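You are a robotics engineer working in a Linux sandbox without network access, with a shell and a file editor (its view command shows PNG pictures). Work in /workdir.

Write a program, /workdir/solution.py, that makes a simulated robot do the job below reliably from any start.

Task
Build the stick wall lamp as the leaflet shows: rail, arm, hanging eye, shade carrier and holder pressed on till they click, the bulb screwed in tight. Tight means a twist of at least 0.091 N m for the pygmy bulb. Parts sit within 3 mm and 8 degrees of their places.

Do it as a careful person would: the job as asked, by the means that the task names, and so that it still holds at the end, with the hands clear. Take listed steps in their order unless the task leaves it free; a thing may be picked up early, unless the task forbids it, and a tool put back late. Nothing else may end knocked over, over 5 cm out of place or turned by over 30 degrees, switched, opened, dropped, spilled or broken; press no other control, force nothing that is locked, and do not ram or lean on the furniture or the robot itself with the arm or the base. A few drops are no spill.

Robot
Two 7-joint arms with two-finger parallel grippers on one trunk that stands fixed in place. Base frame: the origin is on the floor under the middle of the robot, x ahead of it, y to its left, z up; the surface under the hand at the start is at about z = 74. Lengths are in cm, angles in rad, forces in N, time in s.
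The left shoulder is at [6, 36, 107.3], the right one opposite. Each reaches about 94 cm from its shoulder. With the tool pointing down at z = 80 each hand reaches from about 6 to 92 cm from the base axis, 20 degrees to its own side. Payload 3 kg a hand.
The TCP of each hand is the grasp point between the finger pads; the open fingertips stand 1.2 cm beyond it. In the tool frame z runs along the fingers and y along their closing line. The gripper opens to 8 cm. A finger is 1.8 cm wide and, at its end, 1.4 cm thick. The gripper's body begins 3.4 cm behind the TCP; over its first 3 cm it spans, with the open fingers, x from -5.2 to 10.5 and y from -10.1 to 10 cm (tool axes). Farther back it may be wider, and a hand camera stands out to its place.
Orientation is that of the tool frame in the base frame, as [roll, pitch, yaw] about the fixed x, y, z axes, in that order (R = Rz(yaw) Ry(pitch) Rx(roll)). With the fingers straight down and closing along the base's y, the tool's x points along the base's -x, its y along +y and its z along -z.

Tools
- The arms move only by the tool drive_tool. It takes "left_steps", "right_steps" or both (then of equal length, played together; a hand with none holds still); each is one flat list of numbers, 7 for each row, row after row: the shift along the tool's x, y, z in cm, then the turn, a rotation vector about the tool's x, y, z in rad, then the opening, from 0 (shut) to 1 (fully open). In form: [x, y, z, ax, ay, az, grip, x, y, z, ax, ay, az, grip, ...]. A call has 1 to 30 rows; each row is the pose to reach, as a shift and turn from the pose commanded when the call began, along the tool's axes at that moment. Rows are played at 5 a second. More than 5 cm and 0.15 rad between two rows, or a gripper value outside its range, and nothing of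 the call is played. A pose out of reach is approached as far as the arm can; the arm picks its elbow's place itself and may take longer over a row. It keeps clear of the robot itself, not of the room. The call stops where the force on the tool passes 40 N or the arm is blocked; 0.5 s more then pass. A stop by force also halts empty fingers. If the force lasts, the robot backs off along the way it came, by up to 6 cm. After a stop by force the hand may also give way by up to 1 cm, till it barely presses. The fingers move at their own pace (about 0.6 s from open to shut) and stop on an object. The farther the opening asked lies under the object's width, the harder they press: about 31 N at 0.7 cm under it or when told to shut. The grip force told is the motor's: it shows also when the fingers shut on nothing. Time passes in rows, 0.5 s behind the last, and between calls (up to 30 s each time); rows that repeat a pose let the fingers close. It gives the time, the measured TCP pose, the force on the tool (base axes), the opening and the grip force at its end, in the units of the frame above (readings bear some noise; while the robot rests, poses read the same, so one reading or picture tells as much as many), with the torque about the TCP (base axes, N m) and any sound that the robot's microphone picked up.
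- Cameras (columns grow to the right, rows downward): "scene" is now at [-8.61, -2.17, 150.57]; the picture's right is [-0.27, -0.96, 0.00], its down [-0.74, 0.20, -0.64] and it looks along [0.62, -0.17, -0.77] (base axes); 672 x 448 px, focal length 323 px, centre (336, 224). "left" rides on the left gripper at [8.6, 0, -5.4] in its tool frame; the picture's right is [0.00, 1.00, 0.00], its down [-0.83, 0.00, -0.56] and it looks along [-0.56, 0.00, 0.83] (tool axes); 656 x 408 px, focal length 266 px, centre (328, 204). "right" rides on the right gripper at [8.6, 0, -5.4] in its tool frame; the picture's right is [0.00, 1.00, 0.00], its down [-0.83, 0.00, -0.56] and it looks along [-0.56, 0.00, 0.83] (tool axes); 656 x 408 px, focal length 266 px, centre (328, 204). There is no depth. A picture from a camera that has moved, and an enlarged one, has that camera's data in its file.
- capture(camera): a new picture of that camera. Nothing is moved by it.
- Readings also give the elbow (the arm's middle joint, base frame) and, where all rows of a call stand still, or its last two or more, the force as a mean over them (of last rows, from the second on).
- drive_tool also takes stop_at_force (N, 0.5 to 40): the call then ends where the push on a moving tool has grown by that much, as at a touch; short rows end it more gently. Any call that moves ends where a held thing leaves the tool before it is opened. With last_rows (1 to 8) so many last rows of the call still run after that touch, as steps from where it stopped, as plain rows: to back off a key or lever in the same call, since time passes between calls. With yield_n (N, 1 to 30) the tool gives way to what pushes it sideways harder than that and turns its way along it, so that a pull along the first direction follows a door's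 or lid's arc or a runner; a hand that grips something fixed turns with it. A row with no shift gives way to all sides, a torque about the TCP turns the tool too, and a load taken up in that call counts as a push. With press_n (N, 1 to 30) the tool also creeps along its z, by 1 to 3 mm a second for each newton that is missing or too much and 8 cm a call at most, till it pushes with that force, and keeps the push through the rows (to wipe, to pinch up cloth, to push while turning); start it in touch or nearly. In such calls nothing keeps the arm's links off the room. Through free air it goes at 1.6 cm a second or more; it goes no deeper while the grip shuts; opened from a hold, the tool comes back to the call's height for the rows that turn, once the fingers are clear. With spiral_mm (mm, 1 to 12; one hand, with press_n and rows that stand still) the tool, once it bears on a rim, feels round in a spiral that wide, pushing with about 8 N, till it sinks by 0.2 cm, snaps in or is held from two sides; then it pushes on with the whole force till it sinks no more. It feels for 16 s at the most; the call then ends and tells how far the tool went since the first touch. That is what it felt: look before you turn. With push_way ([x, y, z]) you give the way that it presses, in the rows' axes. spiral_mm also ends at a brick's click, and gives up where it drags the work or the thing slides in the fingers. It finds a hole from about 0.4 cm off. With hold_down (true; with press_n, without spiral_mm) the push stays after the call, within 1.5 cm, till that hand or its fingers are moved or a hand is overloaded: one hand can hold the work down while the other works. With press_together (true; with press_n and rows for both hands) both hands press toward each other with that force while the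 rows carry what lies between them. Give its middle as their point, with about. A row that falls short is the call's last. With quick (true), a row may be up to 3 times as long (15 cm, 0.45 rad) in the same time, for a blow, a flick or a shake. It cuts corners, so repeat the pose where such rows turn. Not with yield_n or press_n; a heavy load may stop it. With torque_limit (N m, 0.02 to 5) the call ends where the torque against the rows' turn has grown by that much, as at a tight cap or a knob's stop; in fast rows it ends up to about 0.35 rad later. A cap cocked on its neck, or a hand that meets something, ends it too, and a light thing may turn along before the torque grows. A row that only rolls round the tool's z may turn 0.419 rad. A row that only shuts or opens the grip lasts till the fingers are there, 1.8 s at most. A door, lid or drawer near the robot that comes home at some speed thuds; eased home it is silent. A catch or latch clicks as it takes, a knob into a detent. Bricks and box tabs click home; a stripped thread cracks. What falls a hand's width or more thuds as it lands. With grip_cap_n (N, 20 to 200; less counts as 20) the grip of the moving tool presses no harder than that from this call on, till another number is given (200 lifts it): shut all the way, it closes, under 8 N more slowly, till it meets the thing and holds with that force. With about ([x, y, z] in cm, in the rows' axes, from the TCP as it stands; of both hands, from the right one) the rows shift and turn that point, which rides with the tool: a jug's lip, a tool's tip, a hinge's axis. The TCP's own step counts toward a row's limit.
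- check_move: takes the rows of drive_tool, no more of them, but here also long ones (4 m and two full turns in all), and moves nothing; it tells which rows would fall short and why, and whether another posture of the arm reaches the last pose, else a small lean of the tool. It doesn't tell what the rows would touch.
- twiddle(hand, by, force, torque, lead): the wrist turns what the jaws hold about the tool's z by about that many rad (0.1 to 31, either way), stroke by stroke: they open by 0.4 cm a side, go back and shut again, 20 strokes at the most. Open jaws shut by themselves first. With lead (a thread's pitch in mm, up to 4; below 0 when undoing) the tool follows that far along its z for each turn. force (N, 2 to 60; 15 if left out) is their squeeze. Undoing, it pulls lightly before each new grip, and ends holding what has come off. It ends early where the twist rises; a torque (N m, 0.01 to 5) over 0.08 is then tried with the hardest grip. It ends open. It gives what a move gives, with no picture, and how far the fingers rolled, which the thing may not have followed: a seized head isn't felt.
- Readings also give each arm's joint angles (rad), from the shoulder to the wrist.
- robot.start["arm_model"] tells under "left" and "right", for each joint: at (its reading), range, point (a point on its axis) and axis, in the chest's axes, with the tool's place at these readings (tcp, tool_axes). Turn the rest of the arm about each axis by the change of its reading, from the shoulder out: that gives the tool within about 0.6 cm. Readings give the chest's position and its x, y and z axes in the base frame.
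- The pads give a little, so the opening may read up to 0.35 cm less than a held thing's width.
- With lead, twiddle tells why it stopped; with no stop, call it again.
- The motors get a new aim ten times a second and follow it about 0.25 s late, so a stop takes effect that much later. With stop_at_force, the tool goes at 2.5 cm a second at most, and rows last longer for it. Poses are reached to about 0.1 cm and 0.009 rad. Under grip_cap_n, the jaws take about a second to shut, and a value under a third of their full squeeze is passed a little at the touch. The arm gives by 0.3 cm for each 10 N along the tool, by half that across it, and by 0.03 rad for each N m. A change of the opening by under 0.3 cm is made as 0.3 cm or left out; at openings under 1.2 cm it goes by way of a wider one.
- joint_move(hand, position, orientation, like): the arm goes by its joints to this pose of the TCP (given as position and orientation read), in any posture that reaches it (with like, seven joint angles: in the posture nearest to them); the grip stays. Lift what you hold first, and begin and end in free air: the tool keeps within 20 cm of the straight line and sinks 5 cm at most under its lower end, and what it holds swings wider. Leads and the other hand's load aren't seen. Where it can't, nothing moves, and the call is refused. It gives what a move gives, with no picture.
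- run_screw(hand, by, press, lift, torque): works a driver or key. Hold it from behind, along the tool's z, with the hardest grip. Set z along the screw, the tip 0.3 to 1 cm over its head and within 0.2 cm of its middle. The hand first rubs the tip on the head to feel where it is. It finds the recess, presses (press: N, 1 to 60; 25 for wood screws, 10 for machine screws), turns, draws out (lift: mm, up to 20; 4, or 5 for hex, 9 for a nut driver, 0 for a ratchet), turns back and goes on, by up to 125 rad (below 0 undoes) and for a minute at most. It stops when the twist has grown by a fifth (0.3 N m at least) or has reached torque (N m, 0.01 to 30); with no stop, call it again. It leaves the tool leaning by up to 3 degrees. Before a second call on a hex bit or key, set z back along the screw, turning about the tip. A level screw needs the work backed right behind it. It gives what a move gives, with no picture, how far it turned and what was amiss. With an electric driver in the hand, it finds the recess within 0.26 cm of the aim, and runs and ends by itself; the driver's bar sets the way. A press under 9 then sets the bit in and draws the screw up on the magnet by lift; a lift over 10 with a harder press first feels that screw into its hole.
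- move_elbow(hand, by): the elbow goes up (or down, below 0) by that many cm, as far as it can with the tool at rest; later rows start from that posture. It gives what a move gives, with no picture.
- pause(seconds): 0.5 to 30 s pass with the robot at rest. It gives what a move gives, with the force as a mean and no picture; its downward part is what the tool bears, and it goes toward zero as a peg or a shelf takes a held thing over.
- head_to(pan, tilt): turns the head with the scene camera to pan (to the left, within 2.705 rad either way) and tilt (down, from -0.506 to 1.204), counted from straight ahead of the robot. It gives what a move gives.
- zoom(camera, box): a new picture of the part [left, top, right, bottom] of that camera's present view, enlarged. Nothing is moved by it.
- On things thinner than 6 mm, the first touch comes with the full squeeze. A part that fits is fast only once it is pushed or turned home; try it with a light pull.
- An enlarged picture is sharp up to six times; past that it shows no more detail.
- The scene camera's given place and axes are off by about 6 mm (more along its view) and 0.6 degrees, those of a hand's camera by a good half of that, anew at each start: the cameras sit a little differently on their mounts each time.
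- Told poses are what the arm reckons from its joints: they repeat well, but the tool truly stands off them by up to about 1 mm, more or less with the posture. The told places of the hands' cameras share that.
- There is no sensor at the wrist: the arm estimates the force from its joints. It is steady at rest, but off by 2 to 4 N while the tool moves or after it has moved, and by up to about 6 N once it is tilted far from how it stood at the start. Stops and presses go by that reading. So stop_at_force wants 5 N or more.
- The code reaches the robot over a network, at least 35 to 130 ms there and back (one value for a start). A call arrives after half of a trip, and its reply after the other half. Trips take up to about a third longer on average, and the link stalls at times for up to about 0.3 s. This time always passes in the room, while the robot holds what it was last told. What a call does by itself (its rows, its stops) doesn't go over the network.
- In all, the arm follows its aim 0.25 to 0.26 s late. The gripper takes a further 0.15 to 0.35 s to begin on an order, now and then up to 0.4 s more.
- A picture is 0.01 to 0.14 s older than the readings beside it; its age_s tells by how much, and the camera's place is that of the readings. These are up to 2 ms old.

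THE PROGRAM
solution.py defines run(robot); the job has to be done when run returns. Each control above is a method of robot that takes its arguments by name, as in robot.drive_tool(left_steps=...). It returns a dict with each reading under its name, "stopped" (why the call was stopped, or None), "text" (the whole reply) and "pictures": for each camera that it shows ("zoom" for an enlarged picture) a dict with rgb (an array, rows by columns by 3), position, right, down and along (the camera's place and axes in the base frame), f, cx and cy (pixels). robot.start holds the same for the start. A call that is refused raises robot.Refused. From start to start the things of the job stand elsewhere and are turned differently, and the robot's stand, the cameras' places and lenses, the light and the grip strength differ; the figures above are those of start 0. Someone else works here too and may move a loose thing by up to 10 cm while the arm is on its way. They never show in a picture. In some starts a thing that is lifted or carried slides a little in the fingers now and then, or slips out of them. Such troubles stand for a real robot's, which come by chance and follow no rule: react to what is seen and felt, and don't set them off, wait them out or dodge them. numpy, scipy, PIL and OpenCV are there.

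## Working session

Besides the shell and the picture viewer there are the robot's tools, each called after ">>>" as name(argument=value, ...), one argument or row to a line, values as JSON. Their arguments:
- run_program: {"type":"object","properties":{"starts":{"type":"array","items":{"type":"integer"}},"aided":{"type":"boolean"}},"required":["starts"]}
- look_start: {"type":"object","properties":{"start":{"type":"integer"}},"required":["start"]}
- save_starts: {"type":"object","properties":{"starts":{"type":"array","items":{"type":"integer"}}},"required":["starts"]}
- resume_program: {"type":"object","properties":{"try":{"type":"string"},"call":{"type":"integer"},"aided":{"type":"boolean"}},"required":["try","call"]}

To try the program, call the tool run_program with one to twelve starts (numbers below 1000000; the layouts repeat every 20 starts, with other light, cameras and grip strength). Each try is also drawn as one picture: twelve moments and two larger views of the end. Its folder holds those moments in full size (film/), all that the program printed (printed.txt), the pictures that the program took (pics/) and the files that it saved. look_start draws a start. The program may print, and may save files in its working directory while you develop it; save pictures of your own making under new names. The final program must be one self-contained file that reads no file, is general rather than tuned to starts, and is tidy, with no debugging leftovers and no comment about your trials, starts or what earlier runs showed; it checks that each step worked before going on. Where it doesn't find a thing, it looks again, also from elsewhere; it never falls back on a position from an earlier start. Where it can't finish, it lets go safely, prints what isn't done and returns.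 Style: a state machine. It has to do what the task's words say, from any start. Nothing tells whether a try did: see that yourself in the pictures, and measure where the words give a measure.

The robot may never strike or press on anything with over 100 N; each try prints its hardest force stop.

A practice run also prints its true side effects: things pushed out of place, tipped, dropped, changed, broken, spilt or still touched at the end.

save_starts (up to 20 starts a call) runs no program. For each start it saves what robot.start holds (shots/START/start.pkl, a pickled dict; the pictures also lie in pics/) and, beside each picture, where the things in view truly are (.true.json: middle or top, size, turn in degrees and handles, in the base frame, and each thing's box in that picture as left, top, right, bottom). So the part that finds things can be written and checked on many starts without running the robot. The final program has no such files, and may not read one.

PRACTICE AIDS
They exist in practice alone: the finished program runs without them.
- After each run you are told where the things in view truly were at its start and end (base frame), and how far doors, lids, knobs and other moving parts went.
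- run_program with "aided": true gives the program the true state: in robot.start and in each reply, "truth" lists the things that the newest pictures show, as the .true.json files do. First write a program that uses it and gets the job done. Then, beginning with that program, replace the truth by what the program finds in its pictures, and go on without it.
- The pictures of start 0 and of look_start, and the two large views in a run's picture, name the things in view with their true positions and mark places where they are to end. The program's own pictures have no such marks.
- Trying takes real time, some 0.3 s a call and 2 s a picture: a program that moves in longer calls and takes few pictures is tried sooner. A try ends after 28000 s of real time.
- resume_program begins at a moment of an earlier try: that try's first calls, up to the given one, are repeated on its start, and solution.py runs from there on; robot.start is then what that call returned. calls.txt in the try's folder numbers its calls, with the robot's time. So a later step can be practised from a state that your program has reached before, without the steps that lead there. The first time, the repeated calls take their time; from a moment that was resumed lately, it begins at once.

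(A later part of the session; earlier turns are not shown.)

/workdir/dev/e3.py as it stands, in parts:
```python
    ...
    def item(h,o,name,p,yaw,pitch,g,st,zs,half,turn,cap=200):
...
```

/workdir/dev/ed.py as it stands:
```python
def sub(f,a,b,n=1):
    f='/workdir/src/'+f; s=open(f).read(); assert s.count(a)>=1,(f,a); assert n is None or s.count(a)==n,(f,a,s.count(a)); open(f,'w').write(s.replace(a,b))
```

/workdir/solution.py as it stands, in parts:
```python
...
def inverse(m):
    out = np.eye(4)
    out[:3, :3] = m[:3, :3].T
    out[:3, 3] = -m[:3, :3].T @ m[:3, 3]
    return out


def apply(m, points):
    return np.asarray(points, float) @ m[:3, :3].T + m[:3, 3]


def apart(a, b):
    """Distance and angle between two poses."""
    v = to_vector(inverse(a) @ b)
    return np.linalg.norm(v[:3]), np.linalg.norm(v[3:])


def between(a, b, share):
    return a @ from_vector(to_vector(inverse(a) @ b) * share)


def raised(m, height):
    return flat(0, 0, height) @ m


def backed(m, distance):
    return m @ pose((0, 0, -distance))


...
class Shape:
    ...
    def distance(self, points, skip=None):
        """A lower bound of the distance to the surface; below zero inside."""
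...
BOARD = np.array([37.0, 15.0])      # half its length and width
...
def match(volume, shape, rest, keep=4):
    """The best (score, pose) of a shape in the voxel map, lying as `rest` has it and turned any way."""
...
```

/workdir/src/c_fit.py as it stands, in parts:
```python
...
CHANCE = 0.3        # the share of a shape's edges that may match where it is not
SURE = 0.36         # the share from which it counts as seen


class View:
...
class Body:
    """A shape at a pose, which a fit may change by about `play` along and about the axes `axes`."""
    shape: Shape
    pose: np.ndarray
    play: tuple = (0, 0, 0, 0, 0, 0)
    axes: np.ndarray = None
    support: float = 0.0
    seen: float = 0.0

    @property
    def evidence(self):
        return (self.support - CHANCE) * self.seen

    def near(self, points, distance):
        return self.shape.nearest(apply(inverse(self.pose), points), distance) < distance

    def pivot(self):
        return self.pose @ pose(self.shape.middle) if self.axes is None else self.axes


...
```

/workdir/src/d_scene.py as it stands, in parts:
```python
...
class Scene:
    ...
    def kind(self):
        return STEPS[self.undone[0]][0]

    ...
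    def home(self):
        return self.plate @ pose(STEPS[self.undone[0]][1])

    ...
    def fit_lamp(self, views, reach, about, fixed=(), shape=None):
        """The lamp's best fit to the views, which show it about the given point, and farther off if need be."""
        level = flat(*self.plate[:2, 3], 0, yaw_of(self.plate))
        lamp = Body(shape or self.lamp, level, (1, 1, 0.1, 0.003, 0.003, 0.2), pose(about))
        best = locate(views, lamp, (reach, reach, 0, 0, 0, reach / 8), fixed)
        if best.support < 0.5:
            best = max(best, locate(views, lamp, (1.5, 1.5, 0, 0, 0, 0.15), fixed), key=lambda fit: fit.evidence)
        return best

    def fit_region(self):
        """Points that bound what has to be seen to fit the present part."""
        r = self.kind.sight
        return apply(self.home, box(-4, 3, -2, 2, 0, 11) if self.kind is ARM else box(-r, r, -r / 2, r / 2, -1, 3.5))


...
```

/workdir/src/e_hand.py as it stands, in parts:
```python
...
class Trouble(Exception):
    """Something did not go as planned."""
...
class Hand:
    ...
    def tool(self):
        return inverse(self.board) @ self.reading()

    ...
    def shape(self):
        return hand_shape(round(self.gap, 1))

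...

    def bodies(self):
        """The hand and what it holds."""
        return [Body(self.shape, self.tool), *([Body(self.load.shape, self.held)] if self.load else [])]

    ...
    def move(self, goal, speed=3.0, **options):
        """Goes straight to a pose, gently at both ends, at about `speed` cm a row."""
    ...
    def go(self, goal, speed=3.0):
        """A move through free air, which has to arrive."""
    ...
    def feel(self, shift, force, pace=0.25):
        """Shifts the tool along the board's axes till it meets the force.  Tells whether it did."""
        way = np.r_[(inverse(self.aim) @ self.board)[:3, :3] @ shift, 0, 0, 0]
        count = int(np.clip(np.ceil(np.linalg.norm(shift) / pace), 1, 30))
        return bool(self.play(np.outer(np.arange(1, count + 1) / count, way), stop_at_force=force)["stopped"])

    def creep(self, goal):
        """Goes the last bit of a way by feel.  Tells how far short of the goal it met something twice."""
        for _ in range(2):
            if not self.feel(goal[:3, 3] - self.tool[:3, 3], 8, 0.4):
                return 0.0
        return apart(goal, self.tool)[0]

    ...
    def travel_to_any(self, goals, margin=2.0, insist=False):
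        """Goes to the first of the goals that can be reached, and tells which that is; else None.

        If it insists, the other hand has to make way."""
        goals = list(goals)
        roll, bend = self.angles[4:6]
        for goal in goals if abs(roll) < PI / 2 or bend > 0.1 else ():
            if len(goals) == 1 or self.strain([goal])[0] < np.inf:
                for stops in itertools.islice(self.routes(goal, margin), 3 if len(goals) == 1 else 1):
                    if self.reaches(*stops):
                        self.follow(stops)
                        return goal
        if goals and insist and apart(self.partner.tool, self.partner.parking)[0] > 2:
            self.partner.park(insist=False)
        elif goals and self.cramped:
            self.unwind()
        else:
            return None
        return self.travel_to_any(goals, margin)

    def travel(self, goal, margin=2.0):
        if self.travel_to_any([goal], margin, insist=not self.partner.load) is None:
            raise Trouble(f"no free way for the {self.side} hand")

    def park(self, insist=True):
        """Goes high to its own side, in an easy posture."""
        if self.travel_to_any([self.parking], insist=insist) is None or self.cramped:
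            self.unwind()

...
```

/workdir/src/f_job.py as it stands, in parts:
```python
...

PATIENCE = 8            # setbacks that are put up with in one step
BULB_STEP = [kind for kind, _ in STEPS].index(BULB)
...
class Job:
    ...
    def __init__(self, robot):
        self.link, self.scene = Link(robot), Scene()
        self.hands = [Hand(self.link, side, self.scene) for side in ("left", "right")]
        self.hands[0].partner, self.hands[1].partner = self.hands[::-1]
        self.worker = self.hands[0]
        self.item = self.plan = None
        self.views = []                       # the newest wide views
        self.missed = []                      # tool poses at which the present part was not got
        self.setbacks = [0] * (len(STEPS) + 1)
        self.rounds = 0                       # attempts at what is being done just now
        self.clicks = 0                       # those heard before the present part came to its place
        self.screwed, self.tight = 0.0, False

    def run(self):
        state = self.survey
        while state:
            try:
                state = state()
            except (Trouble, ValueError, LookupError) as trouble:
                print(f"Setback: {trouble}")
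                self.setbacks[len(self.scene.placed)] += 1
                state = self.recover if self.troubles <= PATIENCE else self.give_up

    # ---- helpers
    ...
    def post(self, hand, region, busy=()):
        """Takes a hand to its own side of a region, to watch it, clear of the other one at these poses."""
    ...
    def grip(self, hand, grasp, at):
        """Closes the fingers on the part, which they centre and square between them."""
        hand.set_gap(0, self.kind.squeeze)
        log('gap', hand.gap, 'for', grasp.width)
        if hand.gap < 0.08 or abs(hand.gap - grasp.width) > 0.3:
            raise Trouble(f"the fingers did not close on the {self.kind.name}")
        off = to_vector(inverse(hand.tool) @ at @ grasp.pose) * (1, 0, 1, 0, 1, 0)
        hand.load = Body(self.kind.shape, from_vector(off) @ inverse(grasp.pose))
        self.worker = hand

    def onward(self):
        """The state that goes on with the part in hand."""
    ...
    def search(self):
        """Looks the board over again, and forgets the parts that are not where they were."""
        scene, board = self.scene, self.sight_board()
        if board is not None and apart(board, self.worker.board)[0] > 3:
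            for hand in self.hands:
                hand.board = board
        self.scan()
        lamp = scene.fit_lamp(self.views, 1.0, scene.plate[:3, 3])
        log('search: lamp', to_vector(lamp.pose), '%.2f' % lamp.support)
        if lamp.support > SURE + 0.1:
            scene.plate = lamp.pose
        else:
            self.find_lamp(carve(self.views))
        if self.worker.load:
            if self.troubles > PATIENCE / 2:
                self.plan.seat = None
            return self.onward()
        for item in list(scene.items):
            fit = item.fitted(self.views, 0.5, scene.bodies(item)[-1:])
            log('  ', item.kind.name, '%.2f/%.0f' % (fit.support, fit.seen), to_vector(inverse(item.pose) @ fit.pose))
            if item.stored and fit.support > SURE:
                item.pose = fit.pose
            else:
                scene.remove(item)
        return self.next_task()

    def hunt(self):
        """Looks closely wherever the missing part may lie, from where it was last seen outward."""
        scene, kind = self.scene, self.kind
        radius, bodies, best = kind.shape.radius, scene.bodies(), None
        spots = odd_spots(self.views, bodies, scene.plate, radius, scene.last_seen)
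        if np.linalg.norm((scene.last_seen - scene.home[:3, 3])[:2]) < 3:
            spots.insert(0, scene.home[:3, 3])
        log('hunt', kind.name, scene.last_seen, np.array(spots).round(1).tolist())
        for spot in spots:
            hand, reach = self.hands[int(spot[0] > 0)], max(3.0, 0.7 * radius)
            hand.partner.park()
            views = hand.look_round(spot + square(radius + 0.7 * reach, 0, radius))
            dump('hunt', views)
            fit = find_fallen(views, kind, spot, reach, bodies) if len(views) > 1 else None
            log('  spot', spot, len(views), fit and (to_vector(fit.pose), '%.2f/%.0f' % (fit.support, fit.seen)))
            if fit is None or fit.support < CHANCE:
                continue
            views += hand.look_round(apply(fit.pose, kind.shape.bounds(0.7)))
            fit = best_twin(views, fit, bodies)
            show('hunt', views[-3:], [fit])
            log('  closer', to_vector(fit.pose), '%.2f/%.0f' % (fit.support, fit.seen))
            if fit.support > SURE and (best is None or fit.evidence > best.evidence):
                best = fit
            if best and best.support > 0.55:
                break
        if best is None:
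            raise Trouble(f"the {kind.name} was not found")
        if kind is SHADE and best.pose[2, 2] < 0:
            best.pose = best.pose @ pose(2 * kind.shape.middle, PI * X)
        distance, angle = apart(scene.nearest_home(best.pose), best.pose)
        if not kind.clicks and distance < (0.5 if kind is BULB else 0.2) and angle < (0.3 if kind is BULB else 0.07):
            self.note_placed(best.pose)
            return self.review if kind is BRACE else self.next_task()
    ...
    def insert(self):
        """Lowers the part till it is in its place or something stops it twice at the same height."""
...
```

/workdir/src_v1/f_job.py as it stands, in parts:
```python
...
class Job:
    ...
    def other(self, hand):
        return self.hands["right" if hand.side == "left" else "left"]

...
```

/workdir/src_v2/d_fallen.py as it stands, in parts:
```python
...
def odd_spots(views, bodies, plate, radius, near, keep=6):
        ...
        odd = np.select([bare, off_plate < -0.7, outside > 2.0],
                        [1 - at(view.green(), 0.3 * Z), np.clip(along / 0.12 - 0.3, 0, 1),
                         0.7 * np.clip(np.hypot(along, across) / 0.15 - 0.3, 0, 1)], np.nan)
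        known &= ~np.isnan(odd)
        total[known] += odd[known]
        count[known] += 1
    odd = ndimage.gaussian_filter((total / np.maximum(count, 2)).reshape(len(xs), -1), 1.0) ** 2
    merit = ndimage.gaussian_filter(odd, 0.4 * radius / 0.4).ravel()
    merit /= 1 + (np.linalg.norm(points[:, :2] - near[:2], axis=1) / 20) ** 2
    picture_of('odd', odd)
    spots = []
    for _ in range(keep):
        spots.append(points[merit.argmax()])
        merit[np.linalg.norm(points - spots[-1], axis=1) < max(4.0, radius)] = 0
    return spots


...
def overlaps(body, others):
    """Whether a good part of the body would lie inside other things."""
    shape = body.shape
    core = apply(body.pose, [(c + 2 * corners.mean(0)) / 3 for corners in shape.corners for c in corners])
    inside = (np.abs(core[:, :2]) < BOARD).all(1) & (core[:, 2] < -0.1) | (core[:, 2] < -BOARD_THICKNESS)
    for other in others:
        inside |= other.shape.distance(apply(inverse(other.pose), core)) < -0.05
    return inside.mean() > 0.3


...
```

```bash
cd /workdir && sed -n 300,600p src/f_job.py; cat dev/dbg.py dev/build.py dev/x7.py dev/brief.sh dev/ed.py dev/var.sh dev/fl.py
```

```text
        scene, kind = self.scene, self.kind
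        log('=====', kind.name, self.link.readings['t'])
        if scene.lacks(kind):
            return self.hunt
        item = min((item for item in scene.items if item.kind is kind), key=lambda item: (item.stored, -item.pose[1, 3]))
        for plan in plans(self.hands, item):
            hand, tool, seat = plan.pick.hand, plan.pick.tool, plan.seat
            if any(apart(tool, missed)[0] < 0.4 and apart(tool, missed)[1] < 0.1 for missed in self.missed):
                continue
            direct = seat is not None and seat.hand is hand
            busy = [backed(tool, 4), raised(seat.tool, kind.entry + 0.7)] if direct else []
            if not (direct and self.post(hand.partner, scene.fit_region(), busy)):
                hand.partner.park()
            hand.set_gap(plan.pick.grasp.opening)
            if hand.travel_to_any([backed(tool, 4)], 1.4, insist=True) is not None and hand.reaches(tool):
                break
        else:
            raise Trouble(f"there is no way to take the {kind.name}")
        log('plan', describe(plan))
        self.item, self.plan, self.worker = item, plan, hand
        self.missed.append(tool)
        self.link.settle()
        view = hand.look(apply(item.pose, item.body().shape.bounds(0.8)))
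        fit = item.fitted([view], 0.5, [Body(scene.lamp, scene.plate)])
        show(kind.name, [view], [fit])
        log('sight', to_vector(inverse(item.pose) @ fit.pose), '%.2f/%.0f' % (fit.support, fit.seen))
        if fit.support < SURE:
            raise Trouble(f"the {kind.name} is not where it was")
        item.pose = plan.pick.at = fit.pose
        return self.pick

    def pick(self):
        """Takes the part and lifts it.  For a flat one the fingertips feel for what it lies on."""
        hold, item = self.plan.pick, self.item
        hand = hold.hand
        tips = apply(hold.tool, fingers_shape(hold.grasp.opening).wire)[:, 2].min()
        over = tips - apply(item.pose, np.vstack(item.kind.shape.corners))[:, 2].min()
        low = not item.stored and over < 0.25
        hand.go(backed(hold.tool, 2.5))
        if hand.creep(raised(hold.tool, -over - 0.25 if low else 0)) > (0.7 if low else 0.25):
            raise Trouble(f"the fingers met something at the {self.kind.name}")
        if low:
            hand.move(raised(hand.tool, 0.06))
        log('at', to_vector(inverse(hold.tool) @ hand.tool), low, over)
        self.grip(hand, hold.grasp, item.pose)
        self.scene.remove(item)
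        self.missed, self.rounds = [], 0
        hand.go(raised(hand.tool, 3.5), 1.0)
        return self.onward()

    def hand_over(self):
        """The other hand takes the part in the grasp in which it can be put in."""
        giver, grasp, meeting = self.worker, self.plan.seat.grasp, self.plan.meeting
        taker = giver.partner
        taker.set_gap(grasp.opening)
        taker.park()
        giver.travel(meeting @ inverse(giver.load.pose), 1.0)
        taker.travel(backed(meeting @ grasp.pose, STAND_OFF), 1.0)
        for back in (5, 2.5):
            views = self.look_at(apply(giver.held, giver.load.shape.bounds(1.0)))
            held = self.fit_load(views, [])
            views[0].play = (0.1, 0.1, 0.1, 0.002, 0.002, 0.002)
            refine(views, [held], (), (0.15, 0.1, 0.06))
            show('over', views, [held])
            log('hand over', to_vector(inverse(giver.held) @ held.pose), '%.2f/%.0f' % (held.support, held.seen))
            if held.support < SURE:
                raise Trouble(f"the {self.kind.name} was not made out in the fingers")
            giver.load.pose = inverse(giver.tool) @ held.pose
            taker.go(backed(held.pose @ grasp.pose, back), 2.0)
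        if taker.creep(held.pose @ grasp.pose) > 0.25:
            raise Trouble(f"the fingers met something at the {self.kind.name}")
        self.grip(taker, grasp, held.pose)
        giver.let_go(0.35)
        giver.go(backed(giver.tool, STAND_OFF), 1.5)
        giver.park()
        return self.carry

    def set_down(self):
        """Lays the part on a free piece of the board, as it lay before."""
        hand = self.worker
        hand.partner.park()
        holds = open_places(hand, self.plan.pick.at)
        if hand.travel_to_any([raised(hold.tool, 2.5) for hold in holds[:20]], 1.0) is None:
            raise Trouble(f"there is no room to set the {self.kind.name} down")
        hand.feel(-3.5 * Z, 6)
        hand.relax()
        self.scene.last_seen = apply(hand.held, hand.load.shape.middle)
        hand.let_go()
        hand.go(backed(hand.tool, 5), 1.0)
        return self.search

    # ---- states: putting it in

    def carry(self):
        """Brings the part over its place, low for as far as the way is free."""
        hand, kind = self.worker, self.kind
        goal = raised(self.seat_pose(), kind.entry + kind.hover)
        busy = [between(hand.tool, goal, share) for share in (0, 1)]
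        if not self.post(hand.partner, self.scene.fit_region(), busy):
            raise Trouble("there is no place for the watching hand")
        way = (hand.tool - goal)[:3, 3]
        if way[2] < -6 and np.linalg.norm(way[:2]) > 19:
            low = pose(np.r_[16 * unit(way[:2]), way[2]]) @ goal
            if hand.free([hand.tool, low], 1.2) and hand.reaches(low):
                hand.go(low)
        hand.travel(goal, 1.0)
        self.clicks = self.link.clicks
        return self.align

    def align(self):
        """Brings the part square and just over its place, by sight."""
        hand, kind = self.worker, self.kind
        self.once_more(7, f"the {kind.name} does not go in")
        self.measure()
        off = self.offset()
        log('off', off)
        if off[2] > kind.entry + 3:
            hand.go(raised(self.seat_pose(), off[2]), 0.5)
            hand.feel((kind.entry + 1.0 - off[2]) * Z, 6, 0.5)
            return self.align
        if off[2] < kind.entry:
            hand.go(raised(hand.tool, kind.entry + 0.5 - off[2]), 0.5)
        hand.go(raised(self.seat_pose(), kind.entry + 0.35), 0.5)
        return self.insert if np.abs(off[:2]).max() < 0.3 and np.abs(off[3:]).max() < 0.03 else self.align

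    def insert(self):
        """Lowers the part till it is in its place or something stops it twice at the same height."""
        hand, kind = self.worker, self.kind
        height = np.inf
        while height - self.offset()[2] > 0.08 and self.offset()[2] > (0.2 if kind.clicks else 0.06):
            height = self.offset()[2]
            way = (self.seat_pose() - hand.tool)[:3, 3]
            hand.feel(way + 0.2 * unit(way), 6, 0.2)
            log('in', self.offset(), hand.link.readings[hand.side + '_force'], self.link.clicks)
        if self.offset()[2] > (1.2 if kind.clicks or kind is BULB else 0.3):
            return self.align
        return self.press if kind.clicks else self.release

    def press(self):
        """Pushes in short strokes till the part is down and has clicked."""
        hand = self.worker
        rest, depth = hand.push, self.offset()[2] + 0.45
        for _ in range(8):
            error = (self.seat_pose() - hand.tool)[:2, 3]
            met = hand.feel(np.r_[0.7 * error, -depth], min(36 - hand.push + rest, 30), 0.1)
            log('press', met, self.offset(), hand.link.readings[hand.side + '_force'], self.link.clicks)
            if met or hand.push > 33 or self.link.clicks > self.clicks and self.offset()[2] < 0.2:
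                break
            depth = 0.25
        hand.relax()
        return self.release if self.link.clicks > self.clicks else self.align

    def release(self):
        """Lets the part go and sees that it stays in its place."""
        hand, kind, region = self.worker, self.kind, self.scene.fit_region()
        step = self.note_placed(hand.held)
        hand.let_go()
        hand.go(backed(hand.tool, 3.5), 1.0)
        off, = self.inspect(self.look_at(region), [step])
        if self.link.clicks <= self.clicks if kind.clicks else off is None or np.linalg.norm(off[:2]) > 0.3:
            self.undo(step)
        return self.review if kind is BRACE else self.next_task()

    def steady(self):
        """The right hand goes over the bulb; the left takes the holder, so that no joint of the lamp bears the twist."""
        scene, (hand, self.worker) = self.scene, self.hands
        barrel = apply(scene.plate, STEPS[BULB_STEP][1])
        hand.park()
        self.worker.set_gap(BULB.width + 1.6)
        self.worker.travel(tool_pose(barrel + BULB.grips[0] + 4 * Z, PI), 1.0)
        hand.set_gap(6)
        obstacles = scene.obstacles()
        goals = [tool_pose(barrel, aside, -PI / 2) for aside in (0.0, 0.3, -0.15, 0.45)]
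        before = hand.travel_to_any(backed(goal, 16) for goal in goals if hand.strain([goal])[0] < np.inf and all(
            clearance(hand.shape, backed(goal, back), obstacles, 1) > 0.2 for back in (0, 2, 4, 8, 12)))
        if before is None:
            raise Trouble("the holder cannot be reached from the side")
        hand.go(backed(before, -12))
        self.link.settle()
        lamp = scene.fit_lamp([hand.look(barrel + square(4, -8.5, 2.5))], 0.3, barrel)
        shift, across = apply(lamp.pose, STEPS[BULB_STEP][1]) - barrel, before[:3, 1]
        log('steady', yaw_of(before), 'shift', shift, lamp.support)
        if lamp.support < SURE:
            raise Trouble("the lamp is not where it was")
        if hand.creep(pose(across * (across @ shift)) @ backed(before, -16)) > 0.25:
            raise Trouble("the fingers met something at the holder")
        hand.set_gap(HOLDER.width + 0.7)
        hand.set_gap(0)
        if abs(hand.gap - HOLDER.width) > 0.3:
            raise Trouble("the fingers did not close on the holder")
        return self.tighten

    def tighten(self):
        """Screws the bulb in till the twist rises twice.  If that comes too early, it is backed off and begun anew."""
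        hand, holding, scene = self.worker, self.worker.partner, self.scene
        barrel, clicks = apply(scene.plate, STEPS[BULB_STEP][1]), self.link.clicks
        self.link.settle()
        lamp = scene.fit_lamp([hand.look(barrel + square(4, -4, 6))], 0.3, barrel)
        log('axis', apply(lamp.pose, STEPS[BULB_STEP][1]) - barrel, lamp.support)
        if lamp.support > SURE:
            barrel[:2] = apply(lamp.pose, STEPS[BULB_STEP][1])[:2]
        grasp = tool_pose(barrel + BULB.grips[0], PI)
        hand.go(raised(grasp, 3.5))
        if hand.creep(grasp) > 0.25:
            raise Trouble("the fingers met something at the bulb")
        hand.set_gap(0, BULB.squeeze)
        if abs(hand.gap - BULB.width) > 0.3:
            self.undo(BULB_STEP)
        stops = [self.twist(by) for by in (20, 3)]
        self.tight = all(stops) and self.screwed > 0.7 * BULB_TURN
        if all(stops) and not self.tight:
            self.twist(-self.screwed - 0.5)
        hand.set_gap(BULB.width + 1.6)
        hand.go(raised(hand.tool, 4), 1.0)
        holding.feel(-0.25 * Z, 5, 0.05)
        if self.link.clicks < clicks:
            holding.feel(-1.2 * Z, 28, 0.1)
            holding.relax()
        holding.let_go(0.3)
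        holding.set_gap(6)
        holding.go(backed(holding.tool, 16), 1.5)
        if not self.tight:
            raise Trouble("the bulb is not tight")
        scene.note(BULB_STEP, raised(scene.placed[BULB_STEP], -BULB_TURN / (2 * PI) * BULB_PITCH / 10))
        log('tight', self.screwed, self.link.clicks - clicks)
        holding.park()
        return self.approach

    def review(self):
        """Sees that the braces stand upright in their slots."""
        scene = self.scene
        hand = self.worker = self.hands[int(scene.plate[0, 0] < 0)]
        steps = [step for step in scene.placed if STEPS[step][0] is BRACE]
        region = apply(scene.plate, box(-10, -2, -3, 3, 0, 8))
        if not self.post(hand, region):
            raise Trouble("there is no place from which to see the braces")
        leaning = False
        for step, off in zip(steps, self.inspect(self.look_at(region), steps)):
            if off is None or np.linalg.norm(off[:3]) > 0.3 or off[3] * np.sign(STEPS[step][1][1]) > 0.07:
                self.undo(step)
            leaning |= abs(off[3]) > 0.05
        return self.straighten if leaning else self.next_task() if scene.undone else self.finish

    def straighten(self):
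        """Brings the fingers together about the braces, which tips one that leans outward back upright."""
        hand, scene = self.worker, self.scene
        self.once_more(3, "the braces do not stay upright")
        holds = [Hold(hand, Grasp(backed(tool_pose((x, 0, z), yaw, pitch), 0.6), 2.9, 5.0, -z), scene.plate)
                 for x, z in ((-5.4, 4.7), (-5.9, 4.0), (-6.4, 3.4)) for yaw in (0, PI) for pitch in span(1.35, 0.15)]
        holds = feasible(holds, lambda tool: [backed(tool, back) for back in (0, 2, 4, 7)], scene.obstacles())
        hand.set_gap(5.0)
        before = hand.travel_to_any([backed(hold.tool, 7) for hold in holds[:20]], 1.2)
        if before is None or hand.creep(backed(before, -7)) > 0.3:
            raise Trouble("the braces cannot be reached")
        log('straighten', to_vector(inverse(scene.plate) @ hand.tool))
        for gap in (3.8, 3.3, 2.9, 3.3, 5.0):
            hand.set_gap(gap)
        hand.go(before, 1.5)
        return self.review

    # ---- states: the end

    def finish(self):
        for hand in self.hands:
            hand.park()
        print("The lamp is built.")

    def give_up(self):
        """Puts down what is held, takes the hands clear and tells what is left."""
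        steps = [lambda hand=hand: self.withdraw(hand) for hand in self.hands]
        steps += [self.set_down] * bool(self.worker.load) + [hand.park for hand in self.hands]
        for step in steps if self.scene.plate is not None else ():
            try:
                step()
            except (Trouble, ValueError, LookupError) as trouble:
                print(f"Setback: {trouble}")
        left = [STEPS[step][0].name for step in self.scene.undone] or ["the last check of the braces"]
        print("Not done: " + ", ".join(left))


def run(robot):
    Job(robot).run()


# ======================= development hooks
import pickle, base64, zlib, time, sys, traceback
np.set_printoptions(precision=3, suppress=True, linewidth=200)
_N = [0]; _CALLS = [0]
def dump(n, views): pickle.dump([dict(rgb=v.rgb.astype(np.uint8), f=v.f, cx=v.centre[0], cy=v.centre[1], C=v.camera, bl=[(b.shape.source, b.pose) for b in v.blockers]) for v in views], open('d%03d_%s.pkl' % (_CALLS[0], n), 'wb'))
def log(*a): print(*a)
def picture_of(n, a): cv2.imwrite('p%03d_%s.png' % (_CALLS[0], n), cv2.resize((a.T[::-1].clip(0, 1) ** .5 * 255).astype(np.uint8), None, fx=3, fy=3))
def describe(p):
    d = lambda h: h and '%s c%.1f lean %.2f sw %.2f w %.2f at %s' % (h.hand.side, h.cost, np.arccos(min(1, -h.tool[2, 2])), h.hand.swing(h.tool), h.grasp.width, h.grasp.pose[:3, 3].round(1))
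    return '%s -> %s %s' % (d(p.pick), d(p.seat), '' if p.meeting is None else to_vector(p.meeting).round(1))
def _overlay(view, bodies):
    im = np.ascontiguousarray(view.rgb.astype(np.uint8))
    for b in bodies:
        P, px, n, sc, L = visible_edges(view, b, [o for o in bodies if o is not b])
        if not len(P): continue
        off, cl = nearest_edges(view, px, n, max(1.5, 0.06 * np.median(sc)))
        for p, o, c, s in zip(px, off, cl, sc):
            col = (0, 0, 255) if c > .3 and abs(o / s) < .03 else (255, 0, 0) if c > .3 else (255, 0, 255)
            cv2.circle(im, tuple(int(x) for x in (p - .5) * 16), 14, col, -1, cv2.LINE_AA, 4)
    return im[::-1, ::-1]
def show(name, views, bodies):
    _N[0] += 1
    cv2.imwrite('o%02d_%s.jpg' % (_N[0], name.replace(' ', '_')), np.hstack([_overlay(v, bodies) for v in views])[..., ::-1], [1, 92])
_KINDS = {k.name: k for k in [PLATE] + [s[0] for s in STEPS]}
class _P(pickle.Pickler):
    def persistent_id(self, o):
        if isinstance(o, Kind): return ('k', o.name)
        if isinstance(o, Shape):
            for k in _KINDS.values():
                if o is k.shape: return ('s', k.name)
            return ('n', o.source)
        if isinstance(o, Hand): return ('h', o.side)
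        if isinstance(o, (Body, Item, Scene, Plan, Hold, Grasp)):
            return ('o', type(o).__name__, id(o), dict(o.__dict__))
class _U(pickle.Unpickler):
    seen = {}
    def persistent_load(self, p):
        if p[0] == 'k': return _KINDS[p[1]]
        if p[0] == 's': return _KINDS[p[1]].shape
        if p[0] == 'n': return Shape(*p[1])
        if p[0] == 'h': return self.hands[p[1] == 'right']
        if p[2] not in self.seen:
            cls = globals()[p[1]]; o = cls.__new__(cls)
            o.__dict__.update(p[3]); self.seen[p[2]] = o
        return self.seen[p[2]]
_TRUE = {}; _BUSY = [""]
_call0 = Link.__call__
def _call(self, control, **a):
    _CALLS[0] += 1
    r = _call0(self, control, **a)
    for t in r.get('truth', []):
        old = _TRUE.setdefault(t['name'], [])
        d = lambda o: np.abs(np.r_[np.subtract(o['centre'], t['centre']) / 0.45, ((o['yaw'] - t['yaw'] + 180) % 360 - 180) / 4.5, (o['tilt'] - t['tilt']) / 4.5]).max()
        if not any(d(o) < 1 for o in old):
            if len(old) >= 1 + ('brace' in t['name']) and t['name'].split()[-1] not in _BUSY[0]:
                print('   CHANGE call', _CALLS[0], t['name'], t['centre'], t['yaw'], t['tilt'], 'was', old[-1]['centre'], old[-1]['yaw'], old[-1]['tilt'])
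            old.append(t)
    if r.get('heard'): print('   heard', r['heard'], _CALLS[0], control)
    if r.get('stopped') and 'changed by as much' not in r['stopped']: print('   stopped', r['stopped'][:250])
    if control == 'check_move' and 'short' in r['text']: print('   check', r['text'][28:260])
    return r
Link.__call__ = _call
_go0 = Hand.go
def _go(self, goal, *a, **k):
    try: return _go0(self, goal, *a, **k)
    except Trouble as t:
        if 'short' in str(t):
            print('   short', to_vector(goal), self.link.readings[self.side + '_joint angles']); self.reaches(goal)
        raise
Hand.go = _go
_SKIP = ('link', 'lens', 'partner', 'scene', 'arm')
def _wrap(name):
    f = getattr(Job, name)
    def g(self):
        d = dict(state=name, job={k: v for k, v in self.__dict__.items() if k not in ('link', 'hands', 'views', 'survey')}, calls=_CALLS[0], clicks=self.link.clicks, hands=[{k: v for k, v in h.__dict__.items() if k not in _SKIP} for h in self.hands])
        with open('st_%03d_%d_%s.pkl' % (_CALLS[0], len(self.scene.placed), name), 'wb') as fh: _P(fh).dump(d)
        _BUSY[0] = self.kind.name if self.scene.undone and name not in ('survey', 'approach', 'search', 'hunt') else ''
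        _STATE[0] = name
        try: return f(self)
        except (ValueError, LookupError): traceback.print_exc(file=sys.stdout, limit=-3); raise
    g.__name__ = name
    setattr(Job, name, g)
_STATE = ['']
_src = [n for n in Job.__dict__ if callable(Job.__dict__[n])]
for _n in _src[_src.index('survey'):]:
    if Job.__dict__[_n].__code__.co_argcount == 1: _wrap(_n)
def tru(link, *names):
    out = {}
    for cam in ('scene', 'left', 'right'):
        r = _call0(link, 'capture', camera=cam); _CALLS[0] += 1
        for t in r.get('truth', []): out[t['name'] + str(round(t['centre'][0]) if 'brace' in t['name'] else '')] = t
    print('  TRUE', '; '.join('%s %s y%s t%s z%s' % (n.split()[-1], t['centre'][:2], t['yaw'], t['tilt'], t['foot_top_z'][0]) for n, t in out.items() if not names or any(x in n for x in names)))
RESUME = None
START = None
def run(robot):
    import io
    t0 = time.time()
    if RESUME:
        pics = {s: dict(rgb=np.zeros((408, 656, 3), np.uint8), f=266.2, cx=328, cy=204, position=[0, 0, 0], right=[1, 0, 0], down=[0, 1, 0], along=[0, 0, 1]) for s in ('left', 'right')}
        st = dict(robot.start if 'left_position' in robot.start else robot.pause(seconds=0.5)); st['pictures'] = pics
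        old = pickle.loads(base64.b64decode(START))
        st.update({k: old[k] for k in ('arm_model', 'chest position', 'chest axes')})
        for s in pics: pics[s].update(old['lens'][s])
        class R:
            start = st
            def __getattr__(s, n): return getattr(robot, n)
        job = Job(R()); _U.hands = job.hands
        d = _U(io.BytesIO(zlib.decompress(base64.b64decode(RESUME)))).load()
        job.__dict__.update(d['job']); _CALLS[0] = d['calls'] + ('left_position' not in robot.start); job.link.clicks = d['clicks']
        for h, v in zip(job.hands, d['hands']): h.__dict__.update(v); h.scene = job.scene
        first = getattr(job, d['state']); real = job.survey
        def once():
            job.survey = real
            return first()
        job.survey = once
    else:
        job = Job(robot)
        old = {k: robot.start[k] for k in ('arm_model', 'chest position', 'chest axes')}
        old['lens'] = {h.side: {k: h.lens[k] for k in ('f', 'cx', 'cy')} for h in job.hands}
    pickle.dump(old, open('start_info.pkl', 'wb'))
    try: job.run()
    except Exception: traceback.print_exc(file=sys.stdout, limit=-3)
    print('-' * 2300)
    print('real time %.0f cpu %.0f' % (time.time() - t0, time.process_time()))
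import os,sys,glob,base64,zlib
src='\n\n\n'.join(open(f).read().strip('\n') for f in sorted(glob.glob('/workdir/src/[a-z]_*.py')))
dbg=open('/workdir/dev/dbg.py').read()
for a in sys.argv[1:]:
    if a.endswith('.pkl'): dbg=dbg.replace('RESUME = None','RESUME = %r'%base64.b64encode(zlib.compress(open(a,'rb').read()))).replace('START = None','START = %r'%base64.b64encode(open(os.path.dirname(a)+'/start_info.pkl','rb').read()))
    elif a.endswith('.py'): dbg+=open(a).read()
open('/workdir/solution.py','w').write(src+dbg)

# ---- practice only: lets chosen parts fall once, to exercise the recovery
DROPS = 3; SEED = 0
_play0 = Hand.play
_D = {}
def _play(self, steps, **o):
    if 'rng' not in _D:
        _D['rng'] = np.random.default_rng(int(abs(self.mount[:3, 3].sum() + self.board[:3, 3].sum()) * 1e4) + SEED)
        _D['todo'] = set(map(int, _D['rng'].choice(9, DROPS, replace=False))) if isinstance(DROPS, int) else set(DROPS)
        print('DROPS', [STEPS[k][0].name for k in sorted(_D['todo'])])
    rng = _D['rng']
    if self.load and _STATE[0] == 'carry' and self.scene.undone[0] in _D['todo']:
        at = inverse(self.board) @ self.aim @ from_vector(steps[-1]) @ self.load.pose
        last = np.linalg.norm((at - self.scene.home)[:2, 3]) < 1
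        if last or rng.random() < 0.5:
            _D['todo'].discard(self.scene.undone[0])
            _play0(self, steps[:1 + int(rng.random() * 0.8 * len(steps))], **o)
            self.scene.last_seen, self.load = self.held[:3, 3], None
            self.set_gap(self.gap + 0.8); self.link.settle()
            print('FORCED', self.scene.kind.name, self.scene.last_seen, 'call', _CALLS[0])
            raise Trouble('dropped on purpose')
    return _play0(self, steps, **o)
Hand.play = _play
#!/bin/bash
# brief.sh RUNPREFIX [extra pattern]
for r in /workdir/runs/$1*; do echo "## $(basename $r)"; grep -v '^ *$' $r/printed.txt | grep "Setback\|Not done\|built\|Error\|pop\|FORCED\|DROPS\|  spot\|closer\|^unwind\|${2:-zzzz}" | grep -v "on purpose" | cut -c1-${W:-170} | uniq -c | cut -c6-; done
def sub(f,a,b,n=1):
    f='/workdir/src/'+f; s=open(f).read(); assert s.count(a)>=1,(f,a); assert n is None or s.count(a)==n,(f,a,s.count(a)); open(f,'w').write(s.replace(a,b))
#!/bin/bash
# var.sh state.pkl extra.py 'python line'
echo "$3" > /tmp/var.py; python3 /workdir/dev/build.py $1 $2 /tmp/var.py
exec(open('/workdir/dev/tl.py').read())
_d=open('/workdir/dev/dbg.py').read()
import pickle
exec(_d[_d.index('_KINDS ='):_d.index('_TRUE =')])
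def log(*a): print(*a)
def views_of(f):
    return [View(d,d['C'],[Body(Shape(*s),p) for s,p in d['bl']]) for d in pickle.load(open(f,'rb'))]
def meta(run):
    _U.seen={}
    return _U(open(glob.glob(run+'/meta.pkl')[0],'rb')).load()
def show(*a): pass
def dump(*a): pass
def picture_of(*a): pass
class _L:
    def __init__(s,st): s.readings=st
def state(f,s=None):
    import re
    s=int(re.search(r'start(\d+)',f).group(1)) if s is None else s
    st=pickle.load(open('/workdir/shots/%d/start.pkl'%(s%20),'rb')); l=_L(st)
    H=[Hand(l,x,None) for x in ('left','right')]; H[0].partner,H[1].partner=H[1],H[0]
    _U.seen={}; _U.hands=H
    d=_U(open(f,'rb')).load(); job=Job.__new__(Job); job.__dict__.update(d['job']); job.hands=H; job.link=l
    for h,v in zip(H,d['hands']):
        h.__dict__.update(v); h.scene=job.scene
        st[h.side+'_position']=h.aim[:3,3]; st[h.side+'_orientation']=Rotation.from_matrix(h.aim[:3,:3]).as_euler('xyz'); st[h.side+'_finger_gap']=max(h.opening,job.plan.pick.grasp.width if h.load else 0)
    return job
```

```bash
cd /workdir && cat > /tmp/e1.py <<'EOF'
import sys; sys.path.insert(0,'/workdir/dev')
from ed import sub
# 1 hunt
sub('d_fallen.py','''    merit /= 1 + (np.linalg.norm(points[:, :2] - near[:2], axis=1) / 20) ** 2
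''','''    merit *= (points[:, 1] < BOARD[1] + 7) / (1 + (np.linalg.norm(points[:, :2] - near[:2], axis=1) / 20) ** 2)
''')
sub('d_fallen.py','''    """Whether a good part of the body would lie inside other things."""''','''    """Whether a good part of the body would lie inside other things.  Empty stands, which are blanks, may take it in."""''')
sub('d_fallen.py','''    for other in others:
        inside |= other.shape.distance(apply(inverse(other.pose), core)) < -0.05
''','''    for other in others:
        if len(other.shape.at):
            inside |= other.shape.distance(apply(inverse(other.pose), core)) < -0.05
''')
sub('f_job.py','''        if np.linalg.norm((scene.last_seen - scene.home[:3, 3])[:2]) < 3:
            spots.insert(0, scene.home[:3, 3])
''','''        if np.linalg.norm((scene.last_seen - scene.home[:3, 3])[:2]) < 3:
            spots.insert(0, scene.home[:3, 3])
        elif np.linalg.norm((np.array(spots[:2]) - scene.last_seen)[:, :2], axis=1).min() > 2.5:
            spots.insert(1, scene.last_seen * (1, 1, 0))
''')
sub('f_job.py','''            if fit.support > SURE and (best is None or fit.evidence > best.evidence):
                best = fit
            if best and best.support > 0.55:
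''','''            by_leaflet = apply(fit.pose, kind.shape.middle)[1] > BOARD[1] + 3
            if fit.support > (CLEAR if by_leaflet else SURE) and (best is None or fit.evidence > best.evidence):
                best = fit
            if best and best.support > CLEAR:
''')
sub('c_fit.py','''SURE = 0.36         # the share from which it counts as seen
''','''SURE = 0.36         # the share from which it counts as seen
CLEAR = 0.5         # the share from which there is no need to look farther
''')
sub('d_scene.py','''        if best.support < 0.5:''','''        if best.support < CLEAR:''')
# 2 pick
sub('f_job.py','''        low = not item.stored and over < 0.25
        hand.go(backed(hold.tool, 2.5))
        if hand.creep(raised(hold.tool, -over - 0.25 if low else 0)) > (0.7 if low else 0.25):
            raise Trouble(f"the fingers met something at the {self.kind.name}")
        if low:
            hand.move(raised(hand.tool, 0.06))
''','''        low = not item.stored and over < 0.2
        hand.go(backed(hold.tool, 2.5))
        if hand.creep(raised(hold.tool, 0.35 - over if low else 0)) > 0.25:
            raise Trouble(f"the fingers met something at the {self.kind.name}")
        if low:
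            touched = hand.feel(-0.7 * Z, 7, 0.1)
            hand.move(raised(hand.tool, max(over, 0) + 0.06) if touched else hold.tool)
''')
sub('e_hand.py','''self.tool[:3, 3], 8, 0.4)''','''self.tool[:3, 3], 8, 0.3)''')
# 3 align
sub('f_job.py','''np.abs(off[3:]).max() < 0.03 else''','''np.abs(off[3:]).max() < 0.03 * self.rounds else''')
# 4 hitches
sub('f_job.py','''PATIENCE = 8 ''','''PATIENCE = 12''')
sub('f_job.py','''        self.rounds = 0                       # attempts at what is being done just now
''','''        self.hitches = 0                      # the setbacks since the part in hand was taken
        self.rounds = 0                       # attempts at what is being done just now
''')
sub('f_job.py','''                self.setbacks[len(self.scene.placed)] += 1
''','''                self.setbacks[len(self.scene.placed)] += 1
                self.hitches += 1
''')
sub('f_job.py','''        self.worker = hand

    def onward''','''        self.worker, self.hitches = hand, 0

    def onward''')
sub('f_job.py','''            if self.troubles > PATIENCE / 2:
                self.plan.seat = None
            return self.onward()
''','''            return self.onward() if self.hitches % 3 else self.set_down
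''')
# 5
sub('f_job.py','''        if fit.support < SURE:
            raise Trouble(f"the {kind.name} is not where it was")''','''        if fit.support < (CLEAR if item.stored else SURE):
            raise Trouble(f"the {kind.name} is not where it was")''')
sub('f_job.py','''lamp.support > SURE + 0.1''','''lamp.support > SURE''')
# 6
sub('f_job.py','''        busy = [between(hand.tool, goal, share) for share in (0, 1)]
        if not self.post(hand.partner, self.scene.fit_region(), busy):
            raise Trouble("there is no place for the watching hand")
''','''        region = self.scene.fit_region()
        if not self.post(hand.partner, region, [hand.tool, goal]):
            hand.partner.park()
''')
sub('f_job.py','''        hand.travel(goal, 1.0)
        self.clicks''','''        hand.travel(goal, 1.0)
        if hand.partner.parked and not self.post(hand.partner, region, [goal]):
            raise Trouble("there is no place for the watching hand")
        self.clicks''')
sub('f_job.py','''        if not self.post(hand, region):
            raise Trouble("there is no place from which to see the braces")
''','''        if not self.post(hand, region):
            hand.partner.park()
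            if not self.post(hand, region):
                raise Trouble("there is no place from which to see the braces")
''')
sub('e_hand.py','''    def bodies(self):
        """The hand''','''    @property
    def parked(self):
        return apart(self.tool, self.parking)[0] < 2

    def bodies(self):
        """The hand''')
sub('e_hand.py','''insist and apart(self.partner.tool, self.partner.parking)[0] > 2:''','''insist and not self.partner.parked:''')
EOF
python3 /tmp/e1.py && python3 dev/build.py && python3 -c "import ast;ast.parse(open('solution.py').read())" && ls runs | tail -5; cat dev/t28.py
```

```text
036_start1
036_start2
036_start3
036_start4
036_start5
exec(open('/workdir/dev/fl.py').read())
exec(_d[_d.index('def describe'):_d.index('def _overlay')])
for f in sorted(glob.glob('/workdir/runs/033_start15/st_*_approach.pkl')):
    job=state(f); scene=job.scene; kind=scene.kind
    item=min((i for i in scene.items if i.kind is kind), key=lambda i:-i.pose[1,3]); t=time.time()
    p=next(plans(job.hands,item)); h=p.pick.hand
    print(kind.name,describe(p),'%.1fs'%(time.time()-t), 'palm %.2f'%clearance(PALM,p.pick.tool,scene.obstacles(item),3),end=' '); t=time.time()
    r=next(h.routes(backed(p.pick.tool,4),1.4),None); print(r and r[1][2,3].round(1),'%.1fs'%(time.time()-t))
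job=state(glob.glob('/workdir/runs/033_start15/st_*_steady.pkl')[0]); scene=job.scene
barrel=apply(scene.plate,STEPS[7][1])
for a in (0,.3,-.15,.45): print([round(clearance(hand_shape(6.0),backed(tool_pose(barrel,a,-PI/2),b),scene.obstacles(),3),2) for b in (0,2,4,8,12,16)])
```

```bash
cd /workdir && cat > dev/final.py <<'EOF'
import glob,re
src='\n\n\n'.join(open(f).read().strip('\n') for f in sorted(glob.glob('/workdir/src/[a-z]_*.py')))+'\n'
src=''.join(l for l in src.splitlines(True) if not re.match(r'\s*(log|show|dump|picture_of)\(',l))
compile(src,'solution.py','exec')
open('/workdir/solution.py','w').write(src)
print(len(src.splitlines()),'lines; longest',max(map(len,src.splitlines())))
EOF
python3 dev/final.py; python3 -m pyflakes solution.py; python3 dev/build.py; nproc; free -g | head -2; du -sh runs; df -h /workdir | tail -1
```

```text
2140 lines; longest 135
2
               total        used        free      shared  buff/cache   available
Mem:               3           0           3           0           0           3
2.6G	runs
/dev/vda        252G  4.2G   77G   6% /
python3.13: No module named pyflakes
```

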